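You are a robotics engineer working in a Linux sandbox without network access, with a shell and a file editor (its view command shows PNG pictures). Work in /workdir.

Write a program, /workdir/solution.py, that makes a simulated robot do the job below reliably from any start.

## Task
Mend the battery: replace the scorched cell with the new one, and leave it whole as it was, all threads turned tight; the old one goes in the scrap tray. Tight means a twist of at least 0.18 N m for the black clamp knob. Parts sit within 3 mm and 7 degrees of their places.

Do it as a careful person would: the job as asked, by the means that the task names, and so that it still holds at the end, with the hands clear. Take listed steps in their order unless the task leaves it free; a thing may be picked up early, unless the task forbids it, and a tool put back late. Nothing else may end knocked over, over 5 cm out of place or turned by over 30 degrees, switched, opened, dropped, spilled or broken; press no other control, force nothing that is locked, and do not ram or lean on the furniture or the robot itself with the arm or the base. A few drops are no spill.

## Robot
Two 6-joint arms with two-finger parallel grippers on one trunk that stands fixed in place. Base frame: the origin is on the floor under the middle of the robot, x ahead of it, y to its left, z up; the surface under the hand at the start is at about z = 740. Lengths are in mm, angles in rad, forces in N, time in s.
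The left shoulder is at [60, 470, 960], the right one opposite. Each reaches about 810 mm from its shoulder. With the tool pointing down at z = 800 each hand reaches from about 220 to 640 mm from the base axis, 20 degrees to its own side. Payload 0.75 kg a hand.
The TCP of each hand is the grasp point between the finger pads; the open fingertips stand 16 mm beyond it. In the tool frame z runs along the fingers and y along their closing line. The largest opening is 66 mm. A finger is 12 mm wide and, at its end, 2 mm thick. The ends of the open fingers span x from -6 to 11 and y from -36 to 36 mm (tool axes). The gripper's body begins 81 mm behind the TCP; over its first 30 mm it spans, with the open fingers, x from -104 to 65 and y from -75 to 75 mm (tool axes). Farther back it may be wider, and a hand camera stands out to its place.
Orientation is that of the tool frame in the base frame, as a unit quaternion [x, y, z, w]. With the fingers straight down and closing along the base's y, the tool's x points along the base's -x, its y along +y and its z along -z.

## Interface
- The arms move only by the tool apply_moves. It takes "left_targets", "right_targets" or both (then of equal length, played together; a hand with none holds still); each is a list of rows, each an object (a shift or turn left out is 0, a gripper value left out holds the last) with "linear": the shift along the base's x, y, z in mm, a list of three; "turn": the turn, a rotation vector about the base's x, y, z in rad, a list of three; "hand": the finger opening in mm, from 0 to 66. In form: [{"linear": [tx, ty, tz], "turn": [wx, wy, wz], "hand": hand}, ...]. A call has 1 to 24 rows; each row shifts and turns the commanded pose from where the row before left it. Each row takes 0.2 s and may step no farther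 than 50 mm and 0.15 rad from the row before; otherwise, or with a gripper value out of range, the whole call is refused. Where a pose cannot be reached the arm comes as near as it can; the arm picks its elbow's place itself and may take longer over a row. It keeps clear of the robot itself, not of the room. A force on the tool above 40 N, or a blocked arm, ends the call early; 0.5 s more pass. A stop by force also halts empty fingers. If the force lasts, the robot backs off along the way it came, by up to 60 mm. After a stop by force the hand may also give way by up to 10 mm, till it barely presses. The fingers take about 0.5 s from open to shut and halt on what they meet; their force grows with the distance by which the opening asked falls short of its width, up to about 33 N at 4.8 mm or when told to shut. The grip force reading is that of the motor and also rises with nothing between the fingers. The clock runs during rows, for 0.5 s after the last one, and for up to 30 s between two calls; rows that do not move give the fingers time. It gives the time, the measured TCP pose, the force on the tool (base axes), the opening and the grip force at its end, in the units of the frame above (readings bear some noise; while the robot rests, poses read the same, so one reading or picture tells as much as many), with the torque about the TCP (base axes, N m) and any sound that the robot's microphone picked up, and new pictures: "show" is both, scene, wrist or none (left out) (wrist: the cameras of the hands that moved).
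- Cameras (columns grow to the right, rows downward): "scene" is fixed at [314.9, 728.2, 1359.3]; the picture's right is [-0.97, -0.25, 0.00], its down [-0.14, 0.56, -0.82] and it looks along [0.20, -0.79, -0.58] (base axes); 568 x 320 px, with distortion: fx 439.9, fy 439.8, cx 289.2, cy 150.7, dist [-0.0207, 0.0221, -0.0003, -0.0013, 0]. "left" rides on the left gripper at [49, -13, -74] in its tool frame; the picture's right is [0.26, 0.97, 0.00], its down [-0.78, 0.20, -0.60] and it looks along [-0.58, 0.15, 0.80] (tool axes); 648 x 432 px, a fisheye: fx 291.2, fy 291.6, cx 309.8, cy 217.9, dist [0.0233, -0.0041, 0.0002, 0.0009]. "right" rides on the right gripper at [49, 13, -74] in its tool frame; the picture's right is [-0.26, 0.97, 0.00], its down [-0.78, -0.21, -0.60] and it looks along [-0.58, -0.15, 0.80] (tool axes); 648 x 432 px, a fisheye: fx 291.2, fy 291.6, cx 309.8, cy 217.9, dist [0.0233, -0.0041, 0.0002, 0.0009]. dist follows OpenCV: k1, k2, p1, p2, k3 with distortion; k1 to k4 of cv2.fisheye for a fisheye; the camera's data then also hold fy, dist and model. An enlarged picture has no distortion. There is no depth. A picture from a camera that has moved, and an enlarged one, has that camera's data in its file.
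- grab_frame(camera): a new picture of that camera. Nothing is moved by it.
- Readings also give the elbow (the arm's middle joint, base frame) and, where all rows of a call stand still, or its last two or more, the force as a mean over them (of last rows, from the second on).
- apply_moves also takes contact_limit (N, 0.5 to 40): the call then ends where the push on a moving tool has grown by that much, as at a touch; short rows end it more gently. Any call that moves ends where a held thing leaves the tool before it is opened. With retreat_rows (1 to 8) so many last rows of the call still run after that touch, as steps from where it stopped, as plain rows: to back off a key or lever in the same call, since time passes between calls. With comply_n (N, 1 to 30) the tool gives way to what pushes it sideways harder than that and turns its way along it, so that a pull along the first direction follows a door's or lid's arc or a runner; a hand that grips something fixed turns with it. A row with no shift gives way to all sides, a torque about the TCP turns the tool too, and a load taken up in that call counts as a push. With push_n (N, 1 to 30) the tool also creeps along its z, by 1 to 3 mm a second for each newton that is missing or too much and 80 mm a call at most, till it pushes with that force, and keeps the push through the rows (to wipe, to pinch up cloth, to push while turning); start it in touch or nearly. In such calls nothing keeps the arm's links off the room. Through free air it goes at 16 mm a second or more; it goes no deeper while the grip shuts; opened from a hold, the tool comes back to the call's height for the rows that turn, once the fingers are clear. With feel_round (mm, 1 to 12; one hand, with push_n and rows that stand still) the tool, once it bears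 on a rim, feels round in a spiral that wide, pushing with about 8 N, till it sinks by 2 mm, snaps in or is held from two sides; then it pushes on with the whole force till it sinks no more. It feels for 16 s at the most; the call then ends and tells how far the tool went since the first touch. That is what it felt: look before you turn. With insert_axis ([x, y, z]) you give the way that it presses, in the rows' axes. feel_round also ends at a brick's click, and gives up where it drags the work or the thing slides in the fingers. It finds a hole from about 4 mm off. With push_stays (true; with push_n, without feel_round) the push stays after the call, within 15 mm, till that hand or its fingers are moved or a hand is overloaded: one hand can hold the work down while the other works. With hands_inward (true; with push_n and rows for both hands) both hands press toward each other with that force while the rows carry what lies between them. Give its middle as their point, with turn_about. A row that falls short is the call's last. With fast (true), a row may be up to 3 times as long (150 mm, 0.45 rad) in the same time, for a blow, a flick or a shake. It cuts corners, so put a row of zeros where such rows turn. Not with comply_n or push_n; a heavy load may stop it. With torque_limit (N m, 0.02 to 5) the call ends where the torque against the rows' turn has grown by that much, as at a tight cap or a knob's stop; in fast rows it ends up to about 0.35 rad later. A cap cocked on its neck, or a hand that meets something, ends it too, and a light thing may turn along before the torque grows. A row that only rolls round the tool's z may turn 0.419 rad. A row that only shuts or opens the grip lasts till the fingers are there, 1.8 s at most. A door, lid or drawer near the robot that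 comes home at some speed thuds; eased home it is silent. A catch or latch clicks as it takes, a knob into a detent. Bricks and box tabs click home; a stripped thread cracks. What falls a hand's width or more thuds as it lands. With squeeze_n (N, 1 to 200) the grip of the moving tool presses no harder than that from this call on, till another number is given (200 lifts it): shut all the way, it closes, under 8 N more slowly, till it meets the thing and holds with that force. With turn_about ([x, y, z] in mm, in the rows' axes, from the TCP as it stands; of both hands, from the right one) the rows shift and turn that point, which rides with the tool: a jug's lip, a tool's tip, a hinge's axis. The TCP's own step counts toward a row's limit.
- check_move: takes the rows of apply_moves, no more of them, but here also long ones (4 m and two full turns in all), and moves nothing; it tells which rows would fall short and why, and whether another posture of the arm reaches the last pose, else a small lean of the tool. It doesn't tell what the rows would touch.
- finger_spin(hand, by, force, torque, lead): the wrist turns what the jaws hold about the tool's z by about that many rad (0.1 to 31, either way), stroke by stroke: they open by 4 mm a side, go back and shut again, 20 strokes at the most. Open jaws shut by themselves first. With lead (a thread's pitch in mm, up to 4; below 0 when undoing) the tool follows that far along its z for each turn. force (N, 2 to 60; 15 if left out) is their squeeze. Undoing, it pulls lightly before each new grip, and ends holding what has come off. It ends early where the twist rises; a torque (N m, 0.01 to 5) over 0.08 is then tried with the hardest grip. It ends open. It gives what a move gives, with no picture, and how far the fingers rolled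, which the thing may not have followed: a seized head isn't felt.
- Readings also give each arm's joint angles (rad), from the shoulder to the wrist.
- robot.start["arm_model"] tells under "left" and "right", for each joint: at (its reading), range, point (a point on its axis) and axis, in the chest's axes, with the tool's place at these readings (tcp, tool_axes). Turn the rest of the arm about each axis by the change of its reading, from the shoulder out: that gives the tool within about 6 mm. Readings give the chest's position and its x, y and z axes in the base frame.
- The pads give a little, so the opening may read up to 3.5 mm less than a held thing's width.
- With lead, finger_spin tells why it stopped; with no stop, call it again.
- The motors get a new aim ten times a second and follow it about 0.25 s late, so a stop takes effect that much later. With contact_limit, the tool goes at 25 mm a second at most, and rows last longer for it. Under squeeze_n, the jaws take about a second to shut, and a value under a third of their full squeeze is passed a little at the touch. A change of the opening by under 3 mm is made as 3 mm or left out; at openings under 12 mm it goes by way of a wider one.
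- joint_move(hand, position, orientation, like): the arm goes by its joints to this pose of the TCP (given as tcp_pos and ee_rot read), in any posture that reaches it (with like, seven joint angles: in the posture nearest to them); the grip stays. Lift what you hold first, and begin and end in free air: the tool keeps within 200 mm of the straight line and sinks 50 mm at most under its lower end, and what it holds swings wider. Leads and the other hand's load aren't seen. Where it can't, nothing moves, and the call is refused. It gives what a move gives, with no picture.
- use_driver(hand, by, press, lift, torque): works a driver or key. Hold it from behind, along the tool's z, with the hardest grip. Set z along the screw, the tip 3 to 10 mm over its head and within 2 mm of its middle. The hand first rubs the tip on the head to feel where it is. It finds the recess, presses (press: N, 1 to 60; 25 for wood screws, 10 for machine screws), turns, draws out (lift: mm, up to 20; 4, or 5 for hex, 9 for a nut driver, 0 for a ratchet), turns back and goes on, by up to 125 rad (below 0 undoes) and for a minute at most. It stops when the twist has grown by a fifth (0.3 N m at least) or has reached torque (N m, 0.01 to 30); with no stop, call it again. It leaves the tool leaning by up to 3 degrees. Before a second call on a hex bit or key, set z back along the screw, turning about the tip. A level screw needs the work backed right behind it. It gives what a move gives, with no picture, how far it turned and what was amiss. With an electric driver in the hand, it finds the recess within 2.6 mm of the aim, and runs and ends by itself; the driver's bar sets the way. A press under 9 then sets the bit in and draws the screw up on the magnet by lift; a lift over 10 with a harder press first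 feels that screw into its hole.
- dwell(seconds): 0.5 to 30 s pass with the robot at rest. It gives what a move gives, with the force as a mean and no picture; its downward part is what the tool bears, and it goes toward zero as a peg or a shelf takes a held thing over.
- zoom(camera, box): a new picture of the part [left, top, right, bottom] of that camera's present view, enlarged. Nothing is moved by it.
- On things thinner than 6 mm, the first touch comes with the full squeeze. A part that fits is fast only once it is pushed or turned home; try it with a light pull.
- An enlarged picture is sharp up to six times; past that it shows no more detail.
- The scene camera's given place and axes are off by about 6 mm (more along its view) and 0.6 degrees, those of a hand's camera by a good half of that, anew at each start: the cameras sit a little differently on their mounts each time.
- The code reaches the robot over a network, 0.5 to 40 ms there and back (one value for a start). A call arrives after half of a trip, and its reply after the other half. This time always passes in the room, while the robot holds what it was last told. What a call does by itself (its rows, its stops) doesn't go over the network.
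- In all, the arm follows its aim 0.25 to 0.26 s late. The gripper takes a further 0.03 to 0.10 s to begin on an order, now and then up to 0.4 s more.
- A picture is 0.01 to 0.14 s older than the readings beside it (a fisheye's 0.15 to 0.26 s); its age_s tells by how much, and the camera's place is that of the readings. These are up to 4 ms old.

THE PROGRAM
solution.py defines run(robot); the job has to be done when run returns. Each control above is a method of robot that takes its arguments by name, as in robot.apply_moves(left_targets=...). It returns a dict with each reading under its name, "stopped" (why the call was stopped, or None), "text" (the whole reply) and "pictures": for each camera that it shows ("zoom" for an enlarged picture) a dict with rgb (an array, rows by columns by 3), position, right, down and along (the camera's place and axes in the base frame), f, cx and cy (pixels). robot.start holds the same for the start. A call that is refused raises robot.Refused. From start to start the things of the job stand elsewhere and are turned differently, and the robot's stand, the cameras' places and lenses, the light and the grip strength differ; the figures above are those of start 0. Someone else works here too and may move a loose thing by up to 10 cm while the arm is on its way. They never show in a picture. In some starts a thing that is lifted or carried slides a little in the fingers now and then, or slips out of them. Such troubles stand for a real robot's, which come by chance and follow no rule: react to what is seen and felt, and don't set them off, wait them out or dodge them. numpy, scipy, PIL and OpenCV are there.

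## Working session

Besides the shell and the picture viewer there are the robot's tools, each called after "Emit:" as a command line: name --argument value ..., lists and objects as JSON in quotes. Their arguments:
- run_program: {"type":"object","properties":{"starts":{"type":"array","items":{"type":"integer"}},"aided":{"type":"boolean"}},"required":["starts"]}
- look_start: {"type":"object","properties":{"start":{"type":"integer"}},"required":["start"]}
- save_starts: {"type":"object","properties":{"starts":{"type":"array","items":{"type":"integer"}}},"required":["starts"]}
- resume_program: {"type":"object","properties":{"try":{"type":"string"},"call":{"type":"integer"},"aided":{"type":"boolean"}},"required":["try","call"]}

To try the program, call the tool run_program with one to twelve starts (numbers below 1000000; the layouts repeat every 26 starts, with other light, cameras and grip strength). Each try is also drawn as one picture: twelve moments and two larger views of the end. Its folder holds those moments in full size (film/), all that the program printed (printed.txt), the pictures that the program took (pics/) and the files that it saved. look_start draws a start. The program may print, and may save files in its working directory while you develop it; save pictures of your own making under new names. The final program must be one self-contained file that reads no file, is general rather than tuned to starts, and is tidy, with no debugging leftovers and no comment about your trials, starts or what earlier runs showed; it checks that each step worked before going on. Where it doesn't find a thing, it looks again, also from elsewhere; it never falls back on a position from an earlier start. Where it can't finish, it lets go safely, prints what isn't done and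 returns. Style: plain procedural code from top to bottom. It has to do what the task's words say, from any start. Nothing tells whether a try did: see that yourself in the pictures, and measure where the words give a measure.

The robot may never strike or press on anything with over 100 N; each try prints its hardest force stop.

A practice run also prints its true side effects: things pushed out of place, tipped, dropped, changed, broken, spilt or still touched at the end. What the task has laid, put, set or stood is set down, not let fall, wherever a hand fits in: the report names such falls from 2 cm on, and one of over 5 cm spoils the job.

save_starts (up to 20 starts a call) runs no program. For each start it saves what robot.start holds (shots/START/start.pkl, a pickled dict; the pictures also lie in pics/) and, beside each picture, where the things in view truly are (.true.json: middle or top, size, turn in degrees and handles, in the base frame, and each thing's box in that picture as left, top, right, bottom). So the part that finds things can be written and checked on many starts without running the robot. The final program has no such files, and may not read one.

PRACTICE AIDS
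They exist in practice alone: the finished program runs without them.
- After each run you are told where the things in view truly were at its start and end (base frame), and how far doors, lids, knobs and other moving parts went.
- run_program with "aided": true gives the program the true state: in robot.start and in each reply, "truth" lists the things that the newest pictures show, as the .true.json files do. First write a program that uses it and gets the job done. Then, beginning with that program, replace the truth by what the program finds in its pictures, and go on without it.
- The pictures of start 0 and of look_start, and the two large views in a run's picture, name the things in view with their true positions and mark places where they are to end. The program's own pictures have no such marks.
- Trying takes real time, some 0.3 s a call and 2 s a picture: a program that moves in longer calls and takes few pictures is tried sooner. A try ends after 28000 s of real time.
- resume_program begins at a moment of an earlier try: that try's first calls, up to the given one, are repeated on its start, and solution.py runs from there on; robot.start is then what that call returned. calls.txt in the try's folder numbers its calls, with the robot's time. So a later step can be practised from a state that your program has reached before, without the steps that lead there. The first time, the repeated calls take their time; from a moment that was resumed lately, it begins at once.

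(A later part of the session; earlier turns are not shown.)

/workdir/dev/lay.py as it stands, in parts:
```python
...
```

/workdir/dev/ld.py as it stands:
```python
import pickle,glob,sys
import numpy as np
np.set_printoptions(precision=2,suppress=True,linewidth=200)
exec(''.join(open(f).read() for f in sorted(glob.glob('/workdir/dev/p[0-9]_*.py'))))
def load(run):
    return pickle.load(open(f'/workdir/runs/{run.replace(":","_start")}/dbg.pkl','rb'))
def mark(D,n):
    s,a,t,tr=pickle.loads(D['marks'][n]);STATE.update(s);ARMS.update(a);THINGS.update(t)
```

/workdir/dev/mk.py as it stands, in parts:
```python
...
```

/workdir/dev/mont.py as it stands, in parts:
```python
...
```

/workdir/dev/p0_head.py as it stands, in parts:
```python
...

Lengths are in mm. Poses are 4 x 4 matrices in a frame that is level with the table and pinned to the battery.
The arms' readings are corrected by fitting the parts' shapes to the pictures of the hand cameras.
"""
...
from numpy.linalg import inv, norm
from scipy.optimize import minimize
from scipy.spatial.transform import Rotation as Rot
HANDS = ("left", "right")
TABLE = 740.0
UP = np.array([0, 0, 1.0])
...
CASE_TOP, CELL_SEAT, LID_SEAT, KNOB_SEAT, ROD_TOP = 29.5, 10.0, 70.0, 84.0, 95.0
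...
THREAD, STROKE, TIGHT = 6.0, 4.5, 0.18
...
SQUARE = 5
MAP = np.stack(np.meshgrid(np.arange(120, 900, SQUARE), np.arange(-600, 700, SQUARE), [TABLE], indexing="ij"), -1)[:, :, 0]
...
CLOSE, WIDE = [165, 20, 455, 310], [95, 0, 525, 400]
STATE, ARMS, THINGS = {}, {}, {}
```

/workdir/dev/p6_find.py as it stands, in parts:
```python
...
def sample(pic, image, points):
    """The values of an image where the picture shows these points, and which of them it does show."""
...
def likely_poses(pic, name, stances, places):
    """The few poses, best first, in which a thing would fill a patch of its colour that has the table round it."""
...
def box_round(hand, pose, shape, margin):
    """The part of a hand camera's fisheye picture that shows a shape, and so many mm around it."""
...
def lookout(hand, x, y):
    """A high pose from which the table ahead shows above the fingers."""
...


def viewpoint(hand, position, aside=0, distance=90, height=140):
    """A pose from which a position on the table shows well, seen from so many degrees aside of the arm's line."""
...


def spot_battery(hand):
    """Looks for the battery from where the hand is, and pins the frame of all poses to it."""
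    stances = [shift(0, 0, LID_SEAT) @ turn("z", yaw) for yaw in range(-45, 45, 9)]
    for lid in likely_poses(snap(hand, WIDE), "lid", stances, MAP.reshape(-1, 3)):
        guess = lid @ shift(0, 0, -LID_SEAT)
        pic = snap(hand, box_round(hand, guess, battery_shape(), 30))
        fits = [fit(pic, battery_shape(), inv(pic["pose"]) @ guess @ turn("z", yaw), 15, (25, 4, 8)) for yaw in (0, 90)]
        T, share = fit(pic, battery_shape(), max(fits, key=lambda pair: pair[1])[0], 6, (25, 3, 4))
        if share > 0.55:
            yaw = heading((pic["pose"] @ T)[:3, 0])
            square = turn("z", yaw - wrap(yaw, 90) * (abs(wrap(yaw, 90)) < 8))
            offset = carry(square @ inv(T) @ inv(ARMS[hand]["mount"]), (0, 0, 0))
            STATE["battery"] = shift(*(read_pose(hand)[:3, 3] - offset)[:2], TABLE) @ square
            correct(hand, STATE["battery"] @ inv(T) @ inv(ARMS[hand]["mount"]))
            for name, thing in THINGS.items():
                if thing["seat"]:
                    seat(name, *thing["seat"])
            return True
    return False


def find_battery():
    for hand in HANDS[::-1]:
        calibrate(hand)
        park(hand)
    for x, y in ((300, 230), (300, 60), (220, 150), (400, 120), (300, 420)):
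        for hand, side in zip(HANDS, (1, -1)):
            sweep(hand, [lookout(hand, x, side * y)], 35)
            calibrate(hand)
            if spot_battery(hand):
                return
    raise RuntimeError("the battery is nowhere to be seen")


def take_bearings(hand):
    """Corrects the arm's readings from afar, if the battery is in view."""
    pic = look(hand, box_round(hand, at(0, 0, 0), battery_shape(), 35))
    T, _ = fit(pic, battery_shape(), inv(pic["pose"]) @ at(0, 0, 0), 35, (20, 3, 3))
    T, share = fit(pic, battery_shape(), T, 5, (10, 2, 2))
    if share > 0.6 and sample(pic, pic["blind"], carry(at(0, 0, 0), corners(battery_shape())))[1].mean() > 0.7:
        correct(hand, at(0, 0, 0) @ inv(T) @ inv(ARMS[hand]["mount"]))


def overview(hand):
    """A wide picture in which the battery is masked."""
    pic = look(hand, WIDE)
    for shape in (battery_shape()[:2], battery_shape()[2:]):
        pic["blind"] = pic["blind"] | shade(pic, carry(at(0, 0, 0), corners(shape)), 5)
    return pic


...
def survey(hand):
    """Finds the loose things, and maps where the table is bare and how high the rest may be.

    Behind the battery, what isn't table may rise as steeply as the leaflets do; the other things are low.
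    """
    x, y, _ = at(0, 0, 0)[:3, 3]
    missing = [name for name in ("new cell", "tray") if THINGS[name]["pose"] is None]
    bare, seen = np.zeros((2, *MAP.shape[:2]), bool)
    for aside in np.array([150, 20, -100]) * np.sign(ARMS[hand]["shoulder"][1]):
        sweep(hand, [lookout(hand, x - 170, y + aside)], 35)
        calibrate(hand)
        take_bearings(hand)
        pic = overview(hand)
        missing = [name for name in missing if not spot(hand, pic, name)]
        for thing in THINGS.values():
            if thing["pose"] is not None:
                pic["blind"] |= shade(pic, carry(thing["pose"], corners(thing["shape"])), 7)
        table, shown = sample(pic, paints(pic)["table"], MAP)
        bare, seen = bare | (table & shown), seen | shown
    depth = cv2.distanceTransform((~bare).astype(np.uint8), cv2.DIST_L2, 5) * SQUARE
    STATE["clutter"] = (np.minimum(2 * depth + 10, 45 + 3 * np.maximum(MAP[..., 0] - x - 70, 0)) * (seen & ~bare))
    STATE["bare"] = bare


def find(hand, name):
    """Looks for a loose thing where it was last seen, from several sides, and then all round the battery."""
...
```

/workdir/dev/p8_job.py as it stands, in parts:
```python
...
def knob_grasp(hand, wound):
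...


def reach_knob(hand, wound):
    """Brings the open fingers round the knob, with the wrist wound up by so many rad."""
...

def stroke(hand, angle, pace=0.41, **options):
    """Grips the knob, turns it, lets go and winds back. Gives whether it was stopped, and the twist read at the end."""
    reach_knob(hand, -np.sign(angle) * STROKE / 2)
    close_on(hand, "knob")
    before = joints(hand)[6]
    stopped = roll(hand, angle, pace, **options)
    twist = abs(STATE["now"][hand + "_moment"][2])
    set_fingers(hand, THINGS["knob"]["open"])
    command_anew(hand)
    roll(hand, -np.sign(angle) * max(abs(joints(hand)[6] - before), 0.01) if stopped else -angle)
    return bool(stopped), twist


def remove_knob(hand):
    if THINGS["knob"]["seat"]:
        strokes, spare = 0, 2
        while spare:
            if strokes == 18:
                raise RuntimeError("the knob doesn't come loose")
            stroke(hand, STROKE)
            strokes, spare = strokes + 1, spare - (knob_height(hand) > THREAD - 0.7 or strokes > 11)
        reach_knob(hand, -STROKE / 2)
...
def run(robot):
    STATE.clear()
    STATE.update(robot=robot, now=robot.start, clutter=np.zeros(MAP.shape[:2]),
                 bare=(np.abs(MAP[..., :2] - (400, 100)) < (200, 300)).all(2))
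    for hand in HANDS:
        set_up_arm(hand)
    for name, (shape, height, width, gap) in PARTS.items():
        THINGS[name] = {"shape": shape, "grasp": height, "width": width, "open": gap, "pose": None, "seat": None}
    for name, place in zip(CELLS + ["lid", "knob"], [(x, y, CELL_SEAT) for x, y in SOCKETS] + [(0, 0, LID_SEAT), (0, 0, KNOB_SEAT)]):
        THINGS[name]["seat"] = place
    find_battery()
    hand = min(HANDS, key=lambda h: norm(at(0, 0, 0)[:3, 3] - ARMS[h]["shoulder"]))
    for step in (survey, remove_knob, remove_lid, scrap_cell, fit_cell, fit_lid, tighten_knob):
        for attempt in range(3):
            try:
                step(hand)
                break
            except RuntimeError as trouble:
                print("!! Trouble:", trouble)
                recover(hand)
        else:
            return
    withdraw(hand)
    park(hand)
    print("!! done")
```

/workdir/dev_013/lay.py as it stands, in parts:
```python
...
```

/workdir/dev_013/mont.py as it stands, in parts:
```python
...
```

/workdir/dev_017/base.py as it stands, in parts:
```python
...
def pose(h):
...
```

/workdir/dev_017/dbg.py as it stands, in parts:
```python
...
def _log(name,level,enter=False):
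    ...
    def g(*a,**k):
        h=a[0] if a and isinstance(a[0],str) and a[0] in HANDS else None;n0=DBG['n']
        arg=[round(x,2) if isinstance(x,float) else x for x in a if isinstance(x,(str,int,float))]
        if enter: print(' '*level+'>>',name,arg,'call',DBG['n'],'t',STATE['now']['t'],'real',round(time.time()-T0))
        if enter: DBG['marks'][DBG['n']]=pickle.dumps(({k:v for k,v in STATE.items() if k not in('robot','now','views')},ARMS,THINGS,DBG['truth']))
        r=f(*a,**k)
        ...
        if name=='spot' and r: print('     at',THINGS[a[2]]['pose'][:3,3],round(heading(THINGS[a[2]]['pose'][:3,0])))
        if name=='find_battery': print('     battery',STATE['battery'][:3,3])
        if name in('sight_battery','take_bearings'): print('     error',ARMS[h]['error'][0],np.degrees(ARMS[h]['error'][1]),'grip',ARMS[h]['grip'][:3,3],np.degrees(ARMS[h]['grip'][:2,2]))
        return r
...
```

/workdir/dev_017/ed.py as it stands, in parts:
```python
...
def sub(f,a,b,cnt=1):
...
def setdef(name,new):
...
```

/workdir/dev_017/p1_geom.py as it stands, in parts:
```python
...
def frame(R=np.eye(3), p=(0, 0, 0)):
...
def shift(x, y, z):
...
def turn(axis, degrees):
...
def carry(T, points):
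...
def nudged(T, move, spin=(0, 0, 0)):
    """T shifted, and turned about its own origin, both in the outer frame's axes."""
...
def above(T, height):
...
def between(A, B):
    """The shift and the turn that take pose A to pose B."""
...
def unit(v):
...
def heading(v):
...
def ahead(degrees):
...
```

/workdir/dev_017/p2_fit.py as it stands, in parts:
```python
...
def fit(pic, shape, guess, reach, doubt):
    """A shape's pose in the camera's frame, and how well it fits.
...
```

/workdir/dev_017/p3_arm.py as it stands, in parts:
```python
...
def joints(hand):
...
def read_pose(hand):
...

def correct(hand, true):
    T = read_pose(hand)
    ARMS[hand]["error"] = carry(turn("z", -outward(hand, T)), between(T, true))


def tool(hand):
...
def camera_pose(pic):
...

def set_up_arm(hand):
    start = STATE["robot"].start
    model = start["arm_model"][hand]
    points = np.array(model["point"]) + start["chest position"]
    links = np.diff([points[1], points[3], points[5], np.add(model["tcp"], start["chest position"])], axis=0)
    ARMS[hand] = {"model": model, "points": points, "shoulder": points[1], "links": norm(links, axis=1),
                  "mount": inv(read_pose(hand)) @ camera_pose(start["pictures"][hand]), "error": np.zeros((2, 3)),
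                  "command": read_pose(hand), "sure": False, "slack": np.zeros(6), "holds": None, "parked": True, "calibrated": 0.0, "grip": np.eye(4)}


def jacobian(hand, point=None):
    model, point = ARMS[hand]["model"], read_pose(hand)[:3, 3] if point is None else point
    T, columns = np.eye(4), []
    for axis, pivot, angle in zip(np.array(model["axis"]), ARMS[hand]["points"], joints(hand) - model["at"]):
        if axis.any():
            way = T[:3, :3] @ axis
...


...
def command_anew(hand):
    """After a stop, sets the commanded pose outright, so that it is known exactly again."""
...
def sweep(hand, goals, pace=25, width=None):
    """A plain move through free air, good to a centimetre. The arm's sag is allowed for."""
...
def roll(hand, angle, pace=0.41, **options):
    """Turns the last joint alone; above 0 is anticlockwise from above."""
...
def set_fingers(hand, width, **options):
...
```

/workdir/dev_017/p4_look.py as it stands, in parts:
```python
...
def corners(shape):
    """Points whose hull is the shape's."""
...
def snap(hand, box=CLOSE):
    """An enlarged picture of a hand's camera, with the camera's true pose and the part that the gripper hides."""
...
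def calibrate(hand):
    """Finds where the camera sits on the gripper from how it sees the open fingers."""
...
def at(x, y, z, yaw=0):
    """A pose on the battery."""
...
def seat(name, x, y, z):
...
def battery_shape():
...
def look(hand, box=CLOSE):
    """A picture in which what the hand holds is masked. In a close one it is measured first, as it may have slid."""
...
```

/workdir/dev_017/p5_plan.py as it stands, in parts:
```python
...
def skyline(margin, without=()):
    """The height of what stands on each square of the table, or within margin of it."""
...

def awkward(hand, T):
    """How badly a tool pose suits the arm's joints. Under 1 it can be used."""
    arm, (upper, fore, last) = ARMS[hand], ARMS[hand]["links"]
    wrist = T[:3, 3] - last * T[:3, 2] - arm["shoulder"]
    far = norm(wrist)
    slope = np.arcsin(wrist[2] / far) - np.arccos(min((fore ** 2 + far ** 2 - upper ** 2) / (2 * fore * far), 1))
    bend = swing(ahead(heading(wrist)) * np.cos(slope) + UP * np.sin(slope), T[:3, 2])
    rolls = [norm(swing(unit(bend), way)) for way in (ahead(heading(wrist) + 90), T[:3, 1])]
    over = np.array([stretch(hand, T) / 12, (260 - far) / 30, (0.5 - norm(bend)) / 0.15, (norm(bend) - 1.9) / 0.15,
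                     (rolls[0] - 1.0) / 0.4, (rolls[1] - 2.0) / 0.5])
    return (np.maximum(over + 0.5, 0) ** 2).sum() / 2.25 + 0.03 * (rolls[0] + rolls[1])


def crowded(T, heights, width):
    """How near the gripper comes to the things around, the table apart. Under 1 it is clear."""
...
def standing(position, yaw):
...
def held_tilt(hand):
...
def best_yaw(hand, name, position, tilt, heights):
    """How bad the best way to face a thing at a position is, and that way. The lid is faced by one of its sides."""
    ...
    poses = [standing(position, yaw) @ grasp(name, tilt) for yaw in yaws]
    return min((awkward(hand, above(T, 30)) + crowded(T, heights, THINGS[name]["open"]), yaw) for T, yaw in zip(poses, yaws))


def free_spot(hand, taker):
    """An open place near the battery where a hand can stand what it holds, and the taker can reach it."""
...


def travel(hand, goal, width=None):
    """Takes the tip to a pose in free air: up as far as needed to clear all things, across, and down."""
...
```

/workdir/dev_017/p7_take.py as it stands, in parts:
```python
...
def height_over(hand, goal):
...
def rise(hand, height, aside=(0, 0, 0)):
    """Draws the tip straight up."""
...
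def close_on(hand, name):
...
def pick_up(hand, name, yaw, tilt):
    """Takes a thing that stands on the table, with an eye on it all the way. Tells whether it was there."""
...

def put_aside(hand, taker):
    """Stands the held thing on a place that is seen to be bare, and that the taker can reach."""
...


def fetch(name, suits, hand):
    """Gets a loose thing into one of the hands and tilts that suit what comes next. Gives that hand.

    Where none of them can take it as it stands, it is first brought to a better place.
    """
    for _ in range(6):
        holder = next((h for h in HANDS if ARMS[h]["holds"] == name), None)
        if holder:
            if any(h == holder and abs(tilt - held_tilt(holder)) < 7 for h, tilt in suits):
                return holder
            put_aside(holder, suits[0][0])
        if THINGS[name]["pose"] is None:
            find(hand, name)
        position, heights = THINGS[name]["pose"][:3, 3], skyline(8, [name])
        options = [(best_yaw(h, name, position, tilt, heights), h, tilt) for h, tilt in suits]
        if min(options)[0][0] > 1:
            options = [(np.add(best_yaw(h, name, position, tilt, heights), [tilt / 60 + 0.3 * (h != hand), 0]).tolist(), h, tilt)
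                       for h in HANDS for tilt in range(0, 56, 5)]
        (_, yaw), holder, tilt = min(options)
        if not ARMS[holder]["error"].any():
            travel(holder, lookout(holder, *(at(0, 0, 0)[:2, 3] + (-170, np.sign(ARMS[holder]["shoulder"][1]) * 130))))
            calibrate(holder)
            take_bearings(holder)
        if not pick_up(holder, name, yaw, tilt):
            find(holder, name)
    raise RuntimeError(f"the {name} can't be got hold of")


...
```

```bash
cd /workdir && cp -r dev dev_018 && cd dev && cat ed.py && cat > an18b.py <<'E'
exec(open('/workdir/dev/ld.py').read())
from scipy.optimize import least_squares
def posture(hand, T):
    shoulder, (upper, fore, last) = ARMS[hand]["shoulder"], ARMS[hand]["links"]
    wrist = T[:3, 3] - last * T[:3, 2]
    far, yaw = norm(wrist - shoulder), heading(wrist - shoulder)
    slope = np.arcsin((wrist - shoulder)[2] / far) - np.arccos(np.clip((fore ** 2 + far ** 2 - upper ** 2) / (2 * fore * far), -1, 1))
    forearm, side = ahead(yaw) * np.cos(slope) + UP * np.sin(slope), ahead(yaw + 90)
    axes = [UP, side, side, forearm, unit(np.cross(forearm, T[:3, 2])), T[:3, 2]]
    return np.array(axes), np.array([shoulder, shoulder, wrist - fore * forearm, wrist, wrist, wrist])
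def bent(hand,T,angles):
    axes,pivots=posture(hand,T)
    for R,p in zip(Rot.from_rotvec(axes*angles[:,None]).as_matrix()[::-1],pivots[::-1]): T=frame(R,p-R@p)@T
    return T
NOISE=np.r_[1,1,1.5,np.radians([.3,.3,.3])]
PRIOR=np.r_[np.radians([.3,.3,.5,4,4,4]),100,100,1]
for st in (27,29,32,33,34,37,38,39,41,42,44,45):
    D=load(f'018:{st}');obs={}
    for f in D['fits']:
        s=D['snaps'][f['n']]
        if f['name']=='battery' and f['s']>(0.76 if f['n']>24 else .6) and s['hand']=='left': obs[f['n']]=(s,f)
    B=D['state']['battery'];rows=[];mount=list(obs.values())[-1][0]['arm']['mount'];dj=0
    for n,(s,f) in obs.items():
        STATE['now']=s['now'];ARMS['left']=s['arm'];R=read_pose('left')
        rows.append((n,R,inv(f['T'])@inv(mount)))
        a,p=posture('left',R);J=np.c_[np.cross(a,R[:3,3]-p),a].T;dj=np.maximum(dj,np.abs(J-jacobian('left')).max(1))
    def res(p,rows):
        b=nudged(B,(*p[6:8],0),p[8]*UP)
        return np.array([np.concatenate(between(bent('left',R,p[:6]),b@T)) for n,R,T in rows])
    first=[r for r in rows if r[0]<24]
    p=least_squares(lambda p:np.r_[(res(p,first)/NOISE).ravel(),p/PRIOR],np.zeros(9),x_scale=PRIOR).x
    r=res(p,rows[len(first):]);r[:,3:]=np.degrees(r[:,3:]);b=nudged(B,(*p[6:8],0),p[8]*UP)
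    print(st,len(first),'dq',np.degrees(p[:6]).round(1),'bat',b[:2,3].round(),round(heading(b[:3,0]),1),'mean',r.mean(0).round(1),'sd',r.std(0).round(1),'dJ',dj[[0,2,5]].round(2))
E
python3 an18b.py
```

```text
import re,glob
def _f(f): return glob.glob('/workdir/dev/%s*.py'%f)[0]
def sub(f,a,b,cnt=1):
    f=_f(f);s=open(f).read();assert a in s,(f,a);open(f,'w').write(s.replace(a,b,cnt))
def setdef(name,new):
    for f in sorted(glob.glob('/workdir/dev/p[0-9]_*.py')):
        s=open(f).read();m=re.search(r'^def %s\(.*?(?=^def |^# -----|\Z)'%name,s,re.S|re.M)
        if m:
            open(f,'w').write(s[:m.start()]+(new.strip('\n')+'\n\n\n' if new.strip() else '')+s[m.end():]);return
    raise Exception(name)
27 2 dq [ 0.   0.   0.  -2.7 -2.3 -0.5] bat [471.  45.] -1.5 mean [-0.3 -1.2 -0.3 -0.1 -0.4  0.2] sd [0.8 0.4 0.5 0.2 0.4 0.2] dJ [1019.    121.93    2.  ]
29 4 dq [-0.   0.2 -0.   1.9 -2.3  1.1] bat [482. 111.] 0.4 mean [ 0.9  1.2 -0.4 -0.1 -0.2  0.1] sd [0.5 0.7 0.5 0.4 0.5 0.2] dJ [910.8   81.85   2.  ]
32 4 dq [-0.   0.2  0.   2.6  1.4 -2.4] bat [472. 113.] 0.5 mean [ 1.8  0.8  0.4 -0.3  0.1 -0.1] sd [0.4 0.7 0.5 0.5 0.2 0.2] dJ [929.4   74.82   2.  ]
33 1 dq [-0.  -0.2 -0.3  0.5  0.2  0.2] bat [472.  60.] 1.4 mean [-0.5  2.6 -1.9 -0.2  0.1 -0.1] sd [1.2 1.1 0.8 0.3 0.4 0.2] dJ [1024.8    92.87    2.  ]
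34 1 dq [-0.  -0.  -0.1  1.4  1.4  0.8] bat [517. 113.] 1.1 mean [-2.4  3.1 -1.5  0.2 -0.2 -0. ] sd [0.8 1.  0.9 0.5 0.4 0.2] dJ [934.2  124.69   2.  ]Traceback (most recent call last):
  File "/workdir/dev/an18b.py", line 31, in <module>
    p=least_squares(lambda p:np.r_[(res(p,first)/NOISE).ravel(),p/PRIOR],np.zeros(9),x_scale=PRIOR).x
      ~~~~~~~~~~~~~^^^^^^^^^^^^^^^^^^^^^^^^^^^^^^^^^^^^^^^^^^^^^^^^^^^^^^^^^^^^^^^^^^^^^^^^^^^^^^^^
    return func(*args, **kwargs)
    vector_fun = VectorFunction(
        fun_wrapped,
    ...<6 lines>...
        workers=workers
    )
    self._update_fun()
    ~~~~~~~~~~~~~~~~^^
    self.f = self.fun_wrapped(xp_copy(self.x))
             ~~~~~~~~~~~~~~~~^^^^^^^^^^^^^^^^^
    return np.atleast_1d(self.fun(x))
                         ~~~~~~~~^^^
    return self.f(x, *self.args, **self.kwargs)
           ~~~~~~^^^^^^^^^^^^^^^^^^^^^^^^^^^^^^
  File "/workdir/dev/an18b.py", line 31, in <lambda>
    p=least_squares(lambda p:np.r_[(res(p,first)/NOISE).ravel(),p/PRIOR],np.zeros(9),x_scale=PRIOR).x
                                    ~~~~~~~~~~~~^~~~~~
ValueError: operands could not be broadcast together with shapes (0,) (6,) 
```

```bash
cd /workdir/dev && sed -i "s/(0.76 if f\['n'\]>24 else .6)/(0.76 if s['box']==CLOSE else .6)/; s/first=\[r for r in rows if r\[0\]<24\]/first=rows[:4]/; s/np.abs(J-jacobian('left')).max(1)/np.abs(J*np.sign((J*jacobian('left')).sum(0))-jacobian('left')).max(1)/; s/,'dJ'/,np.sign((J*jacobian('left')).sum(0)).astype(int) if st==27 else '','dJ'/" an18b.py && python3 an18b.py; for s in 27 33 34 37; do ./lg 018:$s '>> find_battery' 60 fingers | sed '/>> survey/,$d' | awk '{printf "%s:%s ", $2,$5} END {print ""}'; done; python3 lay.py | awk '{print $1,$2,$3,$4}' | tr '\n' ';'
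```

```text
27 4 dq [ 0.  -0.   0.1 -2.6 -2.2 -0.7] bat [471.  46.] -1.2 mean [ 0.3  0.2 -0.2 -0.2 -0.4  0.3] sd [0.8 0.4 0.6 0.2 0.4 0.2] [-1  1  1 -1  1 -1] dJ [1.27 0.77 0.01]
29 4 dq [-0.   0.2 -0.   1.9 -2.3  1.1] bat [482. 111.] 0.4 mean [ 0.9  1.2 -0.4 -0.1 -0.2  0.1] sd [0.5 0.7 0.5 0.4 0.5 0.2]  dJ [0.71 0.84 0.  ]
32 4 dq [-0.   0.2  0.   2.6  1.4 -2.4] bat [472. 113.] 0.5 mean [ 1.8  0.8  0.4 -0.3  0.1 -0.1] sd [0.4 0.7 0.5 0.5 0.2 0.2]  dJ [0.95 0.83 0.  ]
33 4 dq [ 0.  -0.2 -0.2  0.1  0.   2.1] bat [470.  54.] -0.4 mean [-1.7 -1.3 -2.2  0.1 -0.1 -0.2] sd [0.7 0.5 0.6 0.2 0.5 0.2]  dJ [0.88 0.71 0.01]
34 4 dq [-0.  -0.  -0.1  1.3  1.2  1.9] bat [518. 108.] 0.1 mean [-1.8 -0.6 -1.5  0.5 -0.2  0. ] sd [0.5 0.7 0.8 0.6 0.4 0.2]  dJ [0.89 1.07 0.  ]
37 4 dq [ 0.   0.1 -0.1  0.9 -1.9  2.1] bat [478. 108.] -0.2 mean [ 0.2  0.2 -0.6 -0.  -0.2 -0.2] sd [0.6 0.3 0.4 0.1 0.6 0.2]  dJ [0.95 0.77 0.  ]
38 4 dq [ 0.  -0.1 -0.3 -0.4 -0.6 -1.5] bat [522. 103.] -0.4 mean [-0.7 -0.2 -1.9 -0.1 -0.2  0.2] sd [0.7 0.9 0.5 0.6 0.2 0.2]  dJ [1.23 1.   0.  ]
39 4 dq [-0.  -0.1 -0.4 -3.9  0.8 -6.8] bat [462.  92.] -1.3 mean [-0.4 -0.5 -1.6 -0.   0.2 -0.1] sd [0.8 0.4 0.5 0.3 0.4 0.2]  dJ [0.82 0.86 0.  ]
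41 4 dq [ 0.  -0.3 -0.4 -0.2 -0.5 -0.3] bat [471.  54.] -0.3 mean [-2.8 -0.8 -2.9  0.2  0.1 -0.2] sd [0.7 0.5 0.6 0.3 0.4 0.3]  dJ [1.07 0.95 0.  ]
42 4 dq [ 0.  -0.1 -0.1 -0.6  0.5 -1.6] bat [465. 102.] -0.8 mean [-1.5 -1.  -0.8  0.2 -0.7  0.2] sd [0.7 0.6 0.6 0.3 0.3 0.2]  dJ [0.81 0.9  0.  ]
44 4 dq [ 0.  -0.  -0.2 -0.3  0.8 -1.5] bat [467. 102.] -0.5 mean [-1.1 -0.7 -0.7  0.2  0.1 -0.1] sd [0.6 0.7 0.6 0.4 0.4 0.2]  dJ [0.72 0.75 0.  ]
45 4 dq [-0.   0.2 -0.   4.2  1.9  1.8] bat [472. 119.] 1.0 mean [ 0.8  0.5 -0.6  0.1 -0.6  0.2] sd [0.5 0.5 0.5 0.4 0.5 0.3]  dJ [0.77 0.82 0.  ]
find_battery:0 14:0.14 14:0.14 14:0.14 15:0.15 15:0.15 15:0.16 20:0.75 20:0.56 20:0.85 [476.2:] 
find_battery:0 14:0.1 14:0.11 14:0.13 15:0.26 15:0.25 15:0.28 16:0.14 16:0.15 16:0.15 21:0.86 21:0.67 21:0.85 [470.42:] 
find_battery:0 10:0.35 10:0.32 10:0.35 15:0.17 15:0.17 15:0.18 16:0.2 16:0.19 16:0.2 21:0.58 21:0.55 21:0.92 [514.98:] 
find_battery:0 10:0.28 10:0.29 10:0.3 11:0.12 11:0.13 11:0.14 16:0.26 16:0.25 16:0.26 17:0.24 17:0.24 17:0.27 22:0.33 22:0.3 22:0.58 [467.2:] 
0 case(520,155)557/776 cell(604,181)616/848 tray(464,-9,-70)626/612;1 case(470,55)583/666 cell(426,220)443/781 tray(396,-99,-107)660/500;2 case(470,105)548/706 cell(380,131)466/680 tray(352,-44,67)591/516;3 case(470,105)548/706 cell(311,48)491/575 tray(448,-64,-96)660/561;4 case(520,105)587/736 cell(430,109)516/687 tray(413,-2,-111)589/586;5 case(470,-95)698/555 cell(397,61)529/628 ;6 case(470,105)548/706 cell(545,260)528/876 ;7 case(470,55)583/666 cell(349,148)432/682 tray(317,-2,1)537/533;8 case(520,105)587/736 cell(445,203)468/775 ;9 case(520,105)587/736 cell(629,153)651/843 tray(590,-62,-70)750/668;10 case(520,155)557/776 cell(476,319)442/891 tray(479,17,-116)617/642;11 case(470,105)548/706 cell(409,226)425/778 tray(550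,-40,-81)707/651;12 case(520,105)587/736 cell(373,207)408/745 tray(458,-40,-94)646/585;13 case(470,105)548/706 cell(543,49)640/708 tray(473,-54,-70)667/586;14 case(470,55)583/666 cell(579,0)700/700 tray(532,-107,-75)745/595;15 case(470,55)583/666 cell(361,237)380/768 ;16 case(470,105)548/706 cell(360,19)541/573 tray(467,-46,-94)657/587;17 case(470,105)548/706 cell(408,189)447/745 tray(455,-49,-112)652/577;18 case(470,105)548/706 cell(366,118)466/662 tray(446,-55,-151)651/566;19 cell(556,172)578/811 tray(407,-61,-84)634/536 ;20 case(470,105)548/706 cell(414,4)585/591 tray(347,117,69)454/653;21 case(520,155)557/776 cell(606,150)632/826 tray(474,-7,-94)631/621;22 case(470,55)583/666 cell(403,191)442/744 tray(442,-115,-85)698/521;23 case(520,155)557/776 cell(440,401)386/950 tray(520,6,-88)653/661;24 case(520,155)557/776 cell(577,240)565/878 tray(540,3,-74)669/673;25 case(520,155)557/776 cell(632,98)682/806 tray(400,144,-121)471/701;
```

```bash
cd /workdir && grep -h '  fit \(10\|22\) ' runs/018_start3[47]/printed.txt | cut -c1-90; python3 dev/show.py 018:27 n9 018:34 n9 5 018:37 n9 5 n21 20 n15 s420
```

```text
     fit 10 3 battery 0.35 [20.89 -9.99  3.55] [-8.25 -9.   -2.68]
     fit 10 4 battery 0.32 [ -9.67 -10.21   4.81] [-4.25  8.2  -2.45]
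     fit 10 5 battery 0.35 [ 0.63  0.02 -1.79] [-0.14  0.88 -0.1 ]
     fit 10 3 battery 0.28 [15.88 -1.14 -0.39] [-4.52 -7.64 -0.14]
     fit 10 4 battery 0.29 [ -6.18 -10.02   0.77] [-5.01  7.52 -2.45]
     fit 10 5 battery 0.3 [-0.23 -1.21 -2.27] [ 0.7   0.2  -0.62]
     fit 22 17 battery 0.33 [6.16 1.05 1.5 ] [-0.29  0.73  3.2 ]
     fit 22 18 battery 0.3 [-0.3  -4.04  2.9 ] [1.18 0.82 2.25]
     fit 22 19 battery 0.58 [ 6.64  3.42 -7.55] [0.4  0.05 5.83]
```

View /workdir/pics/m.png

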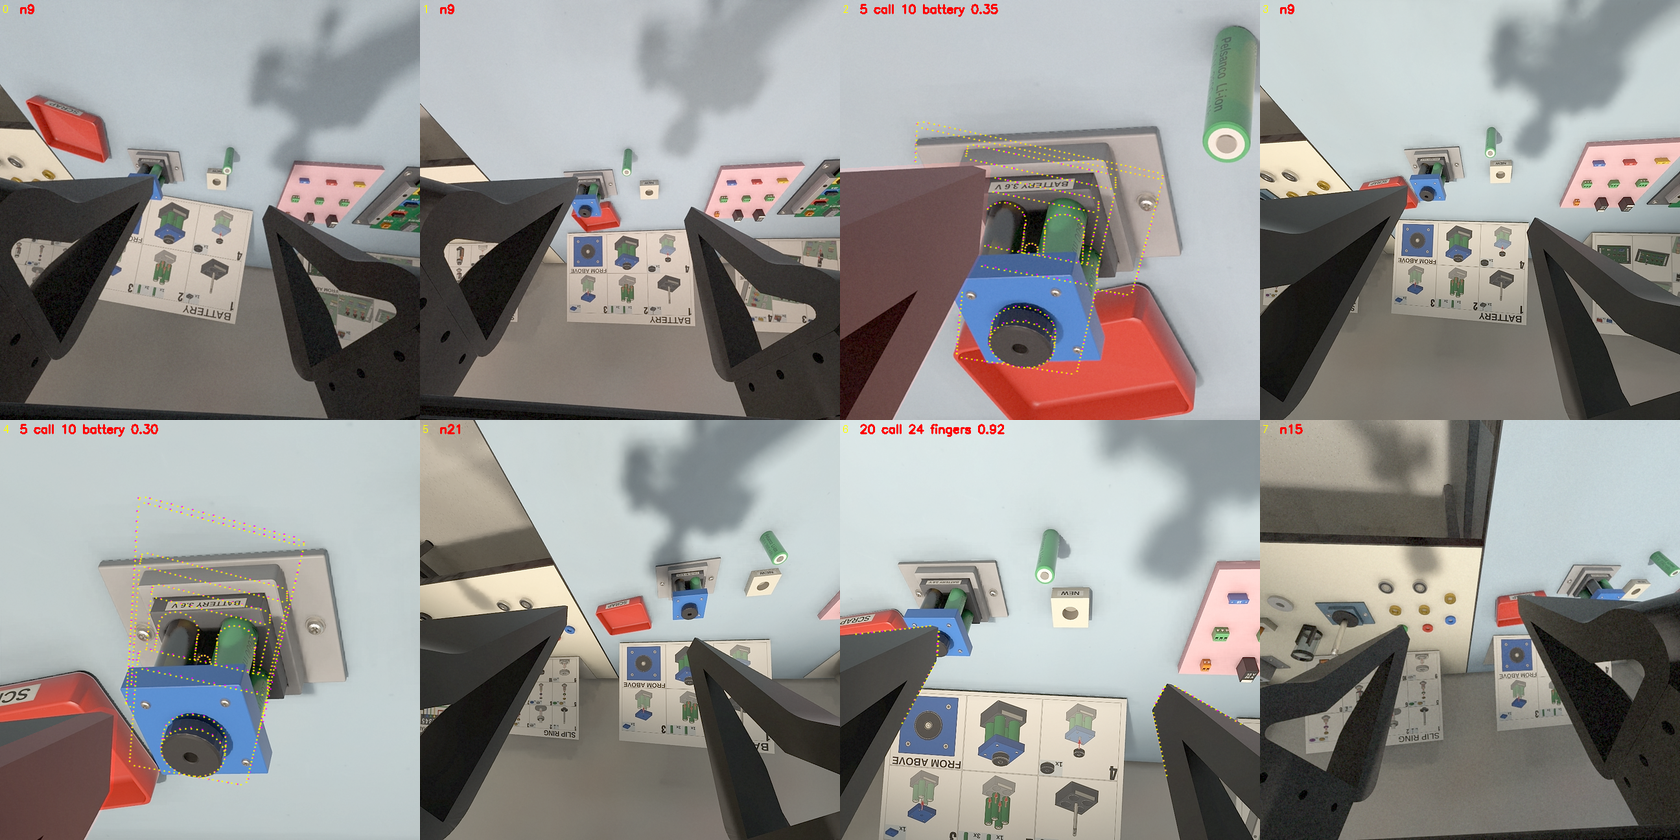

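```bash
cd /workdir/dev && python3 - <<'E'
from ed import *
sub('p0','''Lengths are in mm. Poses are 4 x 4 matrices in a frame that is level with the table and pinned to the battery.''','''Lengths are in mm. Poses are 4 x 4 matrices in the base frame.''')
sub('p0','from scipy.optimize import minimize','from scipy.optimize import least_squares, minimize')
setdef('corrected','''
def posture(hand, T):
    """The axes of the arm's six joints, and a point on each, when its tool is at a pose."""
    shoulder, (upper, fore, last) = ARMS[hand]["shoulder"], ARMS[hand]["links"]
    wrist = T[:3, 3] - last * T[:3, 2]
    far, yaw = norm(wrist - shoulder), heading(wrist - shoulder)
    slope = np.arcsin((wrist - shoulder)[2] / far)
    slope -= np.arccos(np.clip((fore ** 2 + far ** 2 - upper ** 2) / (2 * fore * far), -1, 1))
    forearm, side = ahead(yaw) * np.cos(slope) + UP * np.sin(slope), ahead(yaw + 90)
    axes = [UP, side, side, forearm, unit(np.cross(forearm, T[:3, 2])), T[:3, 2]]
    return np.array(axes), np.array([shoulder, shoulder, wrist - fore * forearm, wrist, wrist, wrist])


def bent(hand, T, angles):
    """Where the tool gets from a pose when the joints turn by these angles."""
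    axes, pivots = posture(hand, T)
    for R, pivot in zip(Rot.from_rotvec(axes * angles[:, None]).as_matrix()[::-1], pivots[::-1]):
        T = frame(R, pivot - R @ pivot) @ T
    return T


def corrected(hand, T, sign=1):
    """The true pose for a reading, or with sign -1 the reverse."""
    return nudged(bent(hand, T, sign * ARMS[hand]["offsets"]), *(sign * ARMS[hand]["error"]))
''')
setdef('correct','''
def correct(hand, true):
    """Notes the small error that the joints' offsets leave at this place."""
    ARMS[hand]["error"] = np.array(between(bent(hand, read_pose(hand), ARMS[hand]["offsets"]), true))
''')
setdef('set_up_arm','''
def set_up_arm(hand):
    start = STATE["robot"].start
    model = start["arm_model"][hand]
    points = np.array([*model["point"][1::2], model["tcp"]]) + start["chest position"]
    ARMS[hand] = {"shoulder": points[0], "links": norm(np.diff(points, axis=0), axis=1),
                  "mount": inv(read_pose(hand)) @ camera_pose(start["pictures"][hand]), "calibrated": 0.0,
                  "sightings": [], "offsets": np.zeros(6), "error": np.zeros((2, 3)),
                  "command": read_pose(hand), "sure": False, "slack": np.zeros(6),
                  "holds": None, "grip": np.eye(4), "parked": True}
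''')
setdef('jacobian','''
def jacobian(hand, point=None):
    axes, pivots = posture(hand, read_pose(hand))
    return np.c_[np.cross(axes, (read_pose(hand)[:3, 3] if point is None else point) - pivots), axes].T
''')
setdef('awkward','''
def awkward(hand, T):
    """How badly a tool pose suits the arm's joints. Under 1 it can be used."""
    axes, pivots = posture(hand, T)
    bend, fore_roll, hand_roll = np.arccos(np.clip([axes[3] @ axes[5], axes[4] @ axes[2], axes[4] @ T[:3, 1]], -1, 1))
    far = norm(pivots[3] + 10 * UP - pivots[0])
    over = np.array([(far - ARMS[hand]["links"][:2].sum() + 7) / 12, (260 - far) / 30, (0.5 - bend) / 0.15,
                     (bend - 1.9) / 0.15, (fore_roll - 1.0) / 0.4, (hand_roll - 2.0) / 0.5])
    return (np.maximum(over + 0.5, 0) ** 2).sum() / 2.25 + 0.03 * (fore_roll + hand_roll)
''')
setdef('spot_battery','''
def adjust(hand, pin):
    """Works out from a hand's sightings of the battery how far each joint's reading is off.

    With pin, the battery's own place and turn are worked out as well.
    """
    arm = ARMS[hand]
    doubt = np.r_[np.radians([0.3, 0.3, 0.5, 4, 4, 4]), 300, 300, 30]

    def battery(guess):
        return nudged(STATE["battery"], pin * np.r_[guess[6:8], 0], pin * guess[8] * UP)

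    def misfit(guess):
        misses = [np.concatenate(between(bent(hand, reading, guess[:6]), battery(guess) @ T)) for reading, T in arm["sightings"]]
        return np.r_[np.ravel(misses / np.array([1, 1, 1.5, 0.005, 0.005, 0.005])), guess / doubt]

    best = least_squares(misfit, np.zeros(9), x_scale="jac").x
    STATE["battery"], arm["offsets"] = battery(best), best[:6]
    correct(hand, STATE["battery"] @ arm["sightings"][-1][1])
    for name, thing in THINGS.items():
        if thing["seat"]:
            seat(name, *thing["seat"])


def take_bearings(hand, pin=False, yaws=(-8, 0, 8)):
    """Corrects the arm's readings by a view of the battery from afar. Tells whether it was seen."""
    shape = battery_shape()
    pic = look(hand, box_round(hand, at(0, 0, 0), shape, 35))
    T, share = max((fit(pic, shape, inv(pic["pose"]) @ at(0, 0, 0, yaw), 30, (20, 4, 6)) for yaw in yaws),
                   key=lambda pair: pair[1])
    for _ in range(2):
        T, share = fit(pic, shape, T, 5, (15, 3, 3))
    if share < 0.68 or sample(pic, pic["blind"], carry(pic["pose"] @ T, corners(shape)))[1].mean() < 0.6:
        return False
    ARMS[hand]["sightings"].append((read_pose(hand), inv(ARMS[hand]["mount"] @ T)))
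    adjust(hand, pin)
    return True


def spot_battery(hand):
    """Looks for the battery from where the hand is, by its blue lid."""
    stances = [shift(0, 0, LID_SEAT) @ turn("z", yaw) for yaw in range(-45, 45, 15)]
    for lid in likely_poses(snap(hand, WIDE), "lid", stances, MAP.reshape(-1, 3)):
        STATE["battery"] = shift(*lid[:2, 3], TABLE)
        if take_bearings(hand, True, range(-90, 90, 15)):
            return True
    return False
''')
s=open('p6_find.py').read()
import re
i=s.index('def take_bearings(hand):');j=s.index('def overview')
s=s[:i]+'''def survey_views(hand):
    x, y, _ = at(0, 0, 0)[:3, 3]
    return [lookout(hand, x - 170, y + aside) for aside in np.array([150, 20, -100]) * np.sign(ARMS[hand]["shoulder"][1])]


def learn_arm(hand, pin=False):
    """Takes bearings on the battery from several sides."""
    for view in survey_views(hand) + [viewpoint(hand, at(0, 0, 0)[:3, 3], aside, 70, 230) for aside in (0, 40, -40)]:
        if len(ARMS[hand]["sightings"]) < 2 + 2 * pin:
            travel(hand, view)
            calibrate(hand)
            take_bearings(hand, pin)
    if not ARMS[hand]["sightings"]:
        raise RuntimeError(f"the {hand} hand's camera doesn't make out the battery")


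'''+s[j:]
open('p6_find.py','w').write(s)
sub('p6','''    for x, y in ((300, 230), (300, 60), (220, 150), (400, 120), (300, 420)):''','''    for x, y in ((320, 150), (320, 0), (220, 150), (400, 120), (300, 420)):''')
sub('p6','''    x, y, _ = at(0, 0, 0)[:3, 3]
    missing =''','''    learn_arm(hand, pin=True)
    missing =''')
sub('p6','''    for aside in np.array([150, 20, -100]) * np.sign(ARMS[hand]["shoulder"][1]):
        sweep(hand, [lookout(hand, x - 170, y + aside)], 35)
        calibrate(hand)
        take_bearings(hand)
''','''    for view in survey_views(hand)[::-1]:
        travel(hand, view)
''')
sub('p6','''    STATE["clutter"] = (np.minimum(2 * depth + 10, 45 + 3 * np.maximum(MAP[..., 0] - x - 70, 0)) * (seen & ~bare))''','''    behind = np.maximum(MAP[..., 0] - at(0, 0, 0)[0, 3] - 70, 0)
    STATE["clutter"] = np.minimum(2 * depth + 10, 45 + 3 * behind) * (seen & ~bare)''')
# relay
sub('p5','''min((awkward(hand, above(T, 30)) + crowded(T, heights, THINGS[name]["open"]), yaw) for T, yaw in zip(poses, yaws))''','''min((np.hypot(awkward(hand, above(T, 30)), crowded(T, heights, THINGS[name]["open"])), yaw)
               for T, yaw in zip(poses, yaws))''')
setdef('free_spot','''
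def free_spot(hand, taker, tilt):
    """An open place near the battery where a hand can stand what it holds, and the taker can take it with a tilt."""
    name, heights = ARMS[hand]["holds"], skyline(8)
    room = cv2.distanceTransform(((skyline(0) <= TABLE + 1) & STATE["bare"]).astype(np.uint8), cv2.DIST_L2, 5) * SQUARE
    cost = np.maximum(85 - room, 0) / 30 + np.abs(norm(MAP - at(0, 0, 0)[:3, 3], axis=2) - 150) / 300 + 100 * (room < 45)
    for arm, best in ((hand, 470 + 2 * held_tilt(hand)), (taker, 470 + 2 * tilt)):
        cost += np.maximum(np.abs(norm((MAP - ARMS[arm]["shoulder"])[..., :2], axis=2) - best) - 70, 0) ** 2 / 1500
    options = []
    for _ in range(12):
        square = np.unravel_index(cost.argmin(), cost.shape)
        badness, yaw = best_yaw(hand, name, MAP[square], held_tilt(hand), heights)
        badness = np.array([badness, best_yaw(taker, name, MAP[square], tilt, heights)[0]])
        options.append((cost[square] + (badness + 2 * badness ** 2).sum(), yaw, square))
        cost[norm(MAP - MAP[square], axis=2) < 35] = 1000
    badness, yaw, square = min(options)
    if badness > 50:
        raise RuntimeError(f"there is no free place for the {name}")
    return standing(MAP[square], yaw)
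''')
sub('p7','def put_aside(hand, taker):','def put_aside(hand, taker, tilt=0):')
sub('p7','free_spot(hand, taker)','free_spot(hand, taker, tilt)')
setdef('fetch','''
def fetch(name, suits, hand):
    """Gets a loose thing into one of the hands and tilts that suit what comes next. Gives that hand.

    Where none of them can take it as it stands, it is first brought to a better place.
    """
    for count in range(7):
        holder = next((h for h in HANDS if ARMS[h]["holds"] == name), None)
        if holder:
            if any(h == holder and abs(tilt - held_tilt(holder)) < 7 for h, tilt in suits):
                return holder
            put_aside(holder, *suits[0])
        if THINGS[name]["pose"] is None:
            find(hand, name)
        position, heights = THINGS[name]["pose"][:3, 3], skyline(8, [name])
        options = [(*best_yaw(h, name, position, tilt, heights), h, tilt) for h, tilt in suits]
        if min(options)[0] > 1 + 0.15 * count:
            options = [(*best_yaw(h, name, position, tilt, heights), h, tilt) for h in HANDS for tilt in range(0, 56, 5)]
            options = [(badness + tilt / 60 + 0.3 * (h != hand), yaw, h, tilt) for badness, yaw, h, tilt in options]
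        _, yaw, hand, tilt = min(options)
        learn_arm(hand)
        if not pick_up(hand, name, yaw, tilt):
            find(hand, name)
    raise RuntimeError(f"the {name} can't be got hold of")
''')
setdef('stroke','''
def stroke(hand, angle, pace=0.41, **options):
    """Grips the knob, turns it, lets go and winds back. Gives whether it was stopped, and the twist read at the end.

    A stop lets the arm sag, so it is propped up again before the fingers open.
    """
    reach_knob(hand, -np.sign(angle) * STROKE / 2)
    close_on(hand, "knob")
    command, before = ARMS[hand]["command"], joints(hand)[6]
    stopped = roll(hand, angle, pace, **options)
    twist = abs(STATE["now"][hand + "_moment"][2])
    if stopped:
        angle = np.sign(angle) * max(abs(joints(hand)[6] - before), 0.01)
        ARMS[hand]["command"] = command @ turn("z", -np.degrees(angle))
        command_anew(hand)
    set_fingers(hand, THINGS["knob"]["open"])
    if height_over(hand, knob_grasp(hand, 0)) < -3.5:
        rise(hand, 4)
    roll(hand, -angle)
    return bool(stopped), twist
''')
sub('dbg',"if name=='find_battery': print('     battery',STATE['battery'][:3,3])","if name=='take_bearings': print('     battery',STATE['battery'][:3,3],round(heading(STATE['battery'][:3,0]),1),'offsets',np.degrees(ARMS[h]['offsets']))")
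E
python3 - <<'E'
import pickle,numpy as np
d=pickle.load(open('/workdir/shots/0/start.pkl','rb'));m=d['arm_model']['left'];print(m['point'],m['range'])
E
cd .. && python3 dev/mk.py
```

```text
[[60.0, 470.0, -48.0], [60.0, 470.0, 0.0], [60.0, 470.0, 0.0], [126.9, 433.5, 296.2], [301.6, 338.3, 275.7], [388.9, 290.7, 265.5], [386.9, 291.6, 160.8]] [[-3.05433, 3.05433], [-1.81514, 1.22173], [0.0, 0.0], [0.03491, 3.10669], [-3.05433, 3.05433], [-1.8326, 2.19911], [-3.05433, 3.05433]]
1553 lines
```

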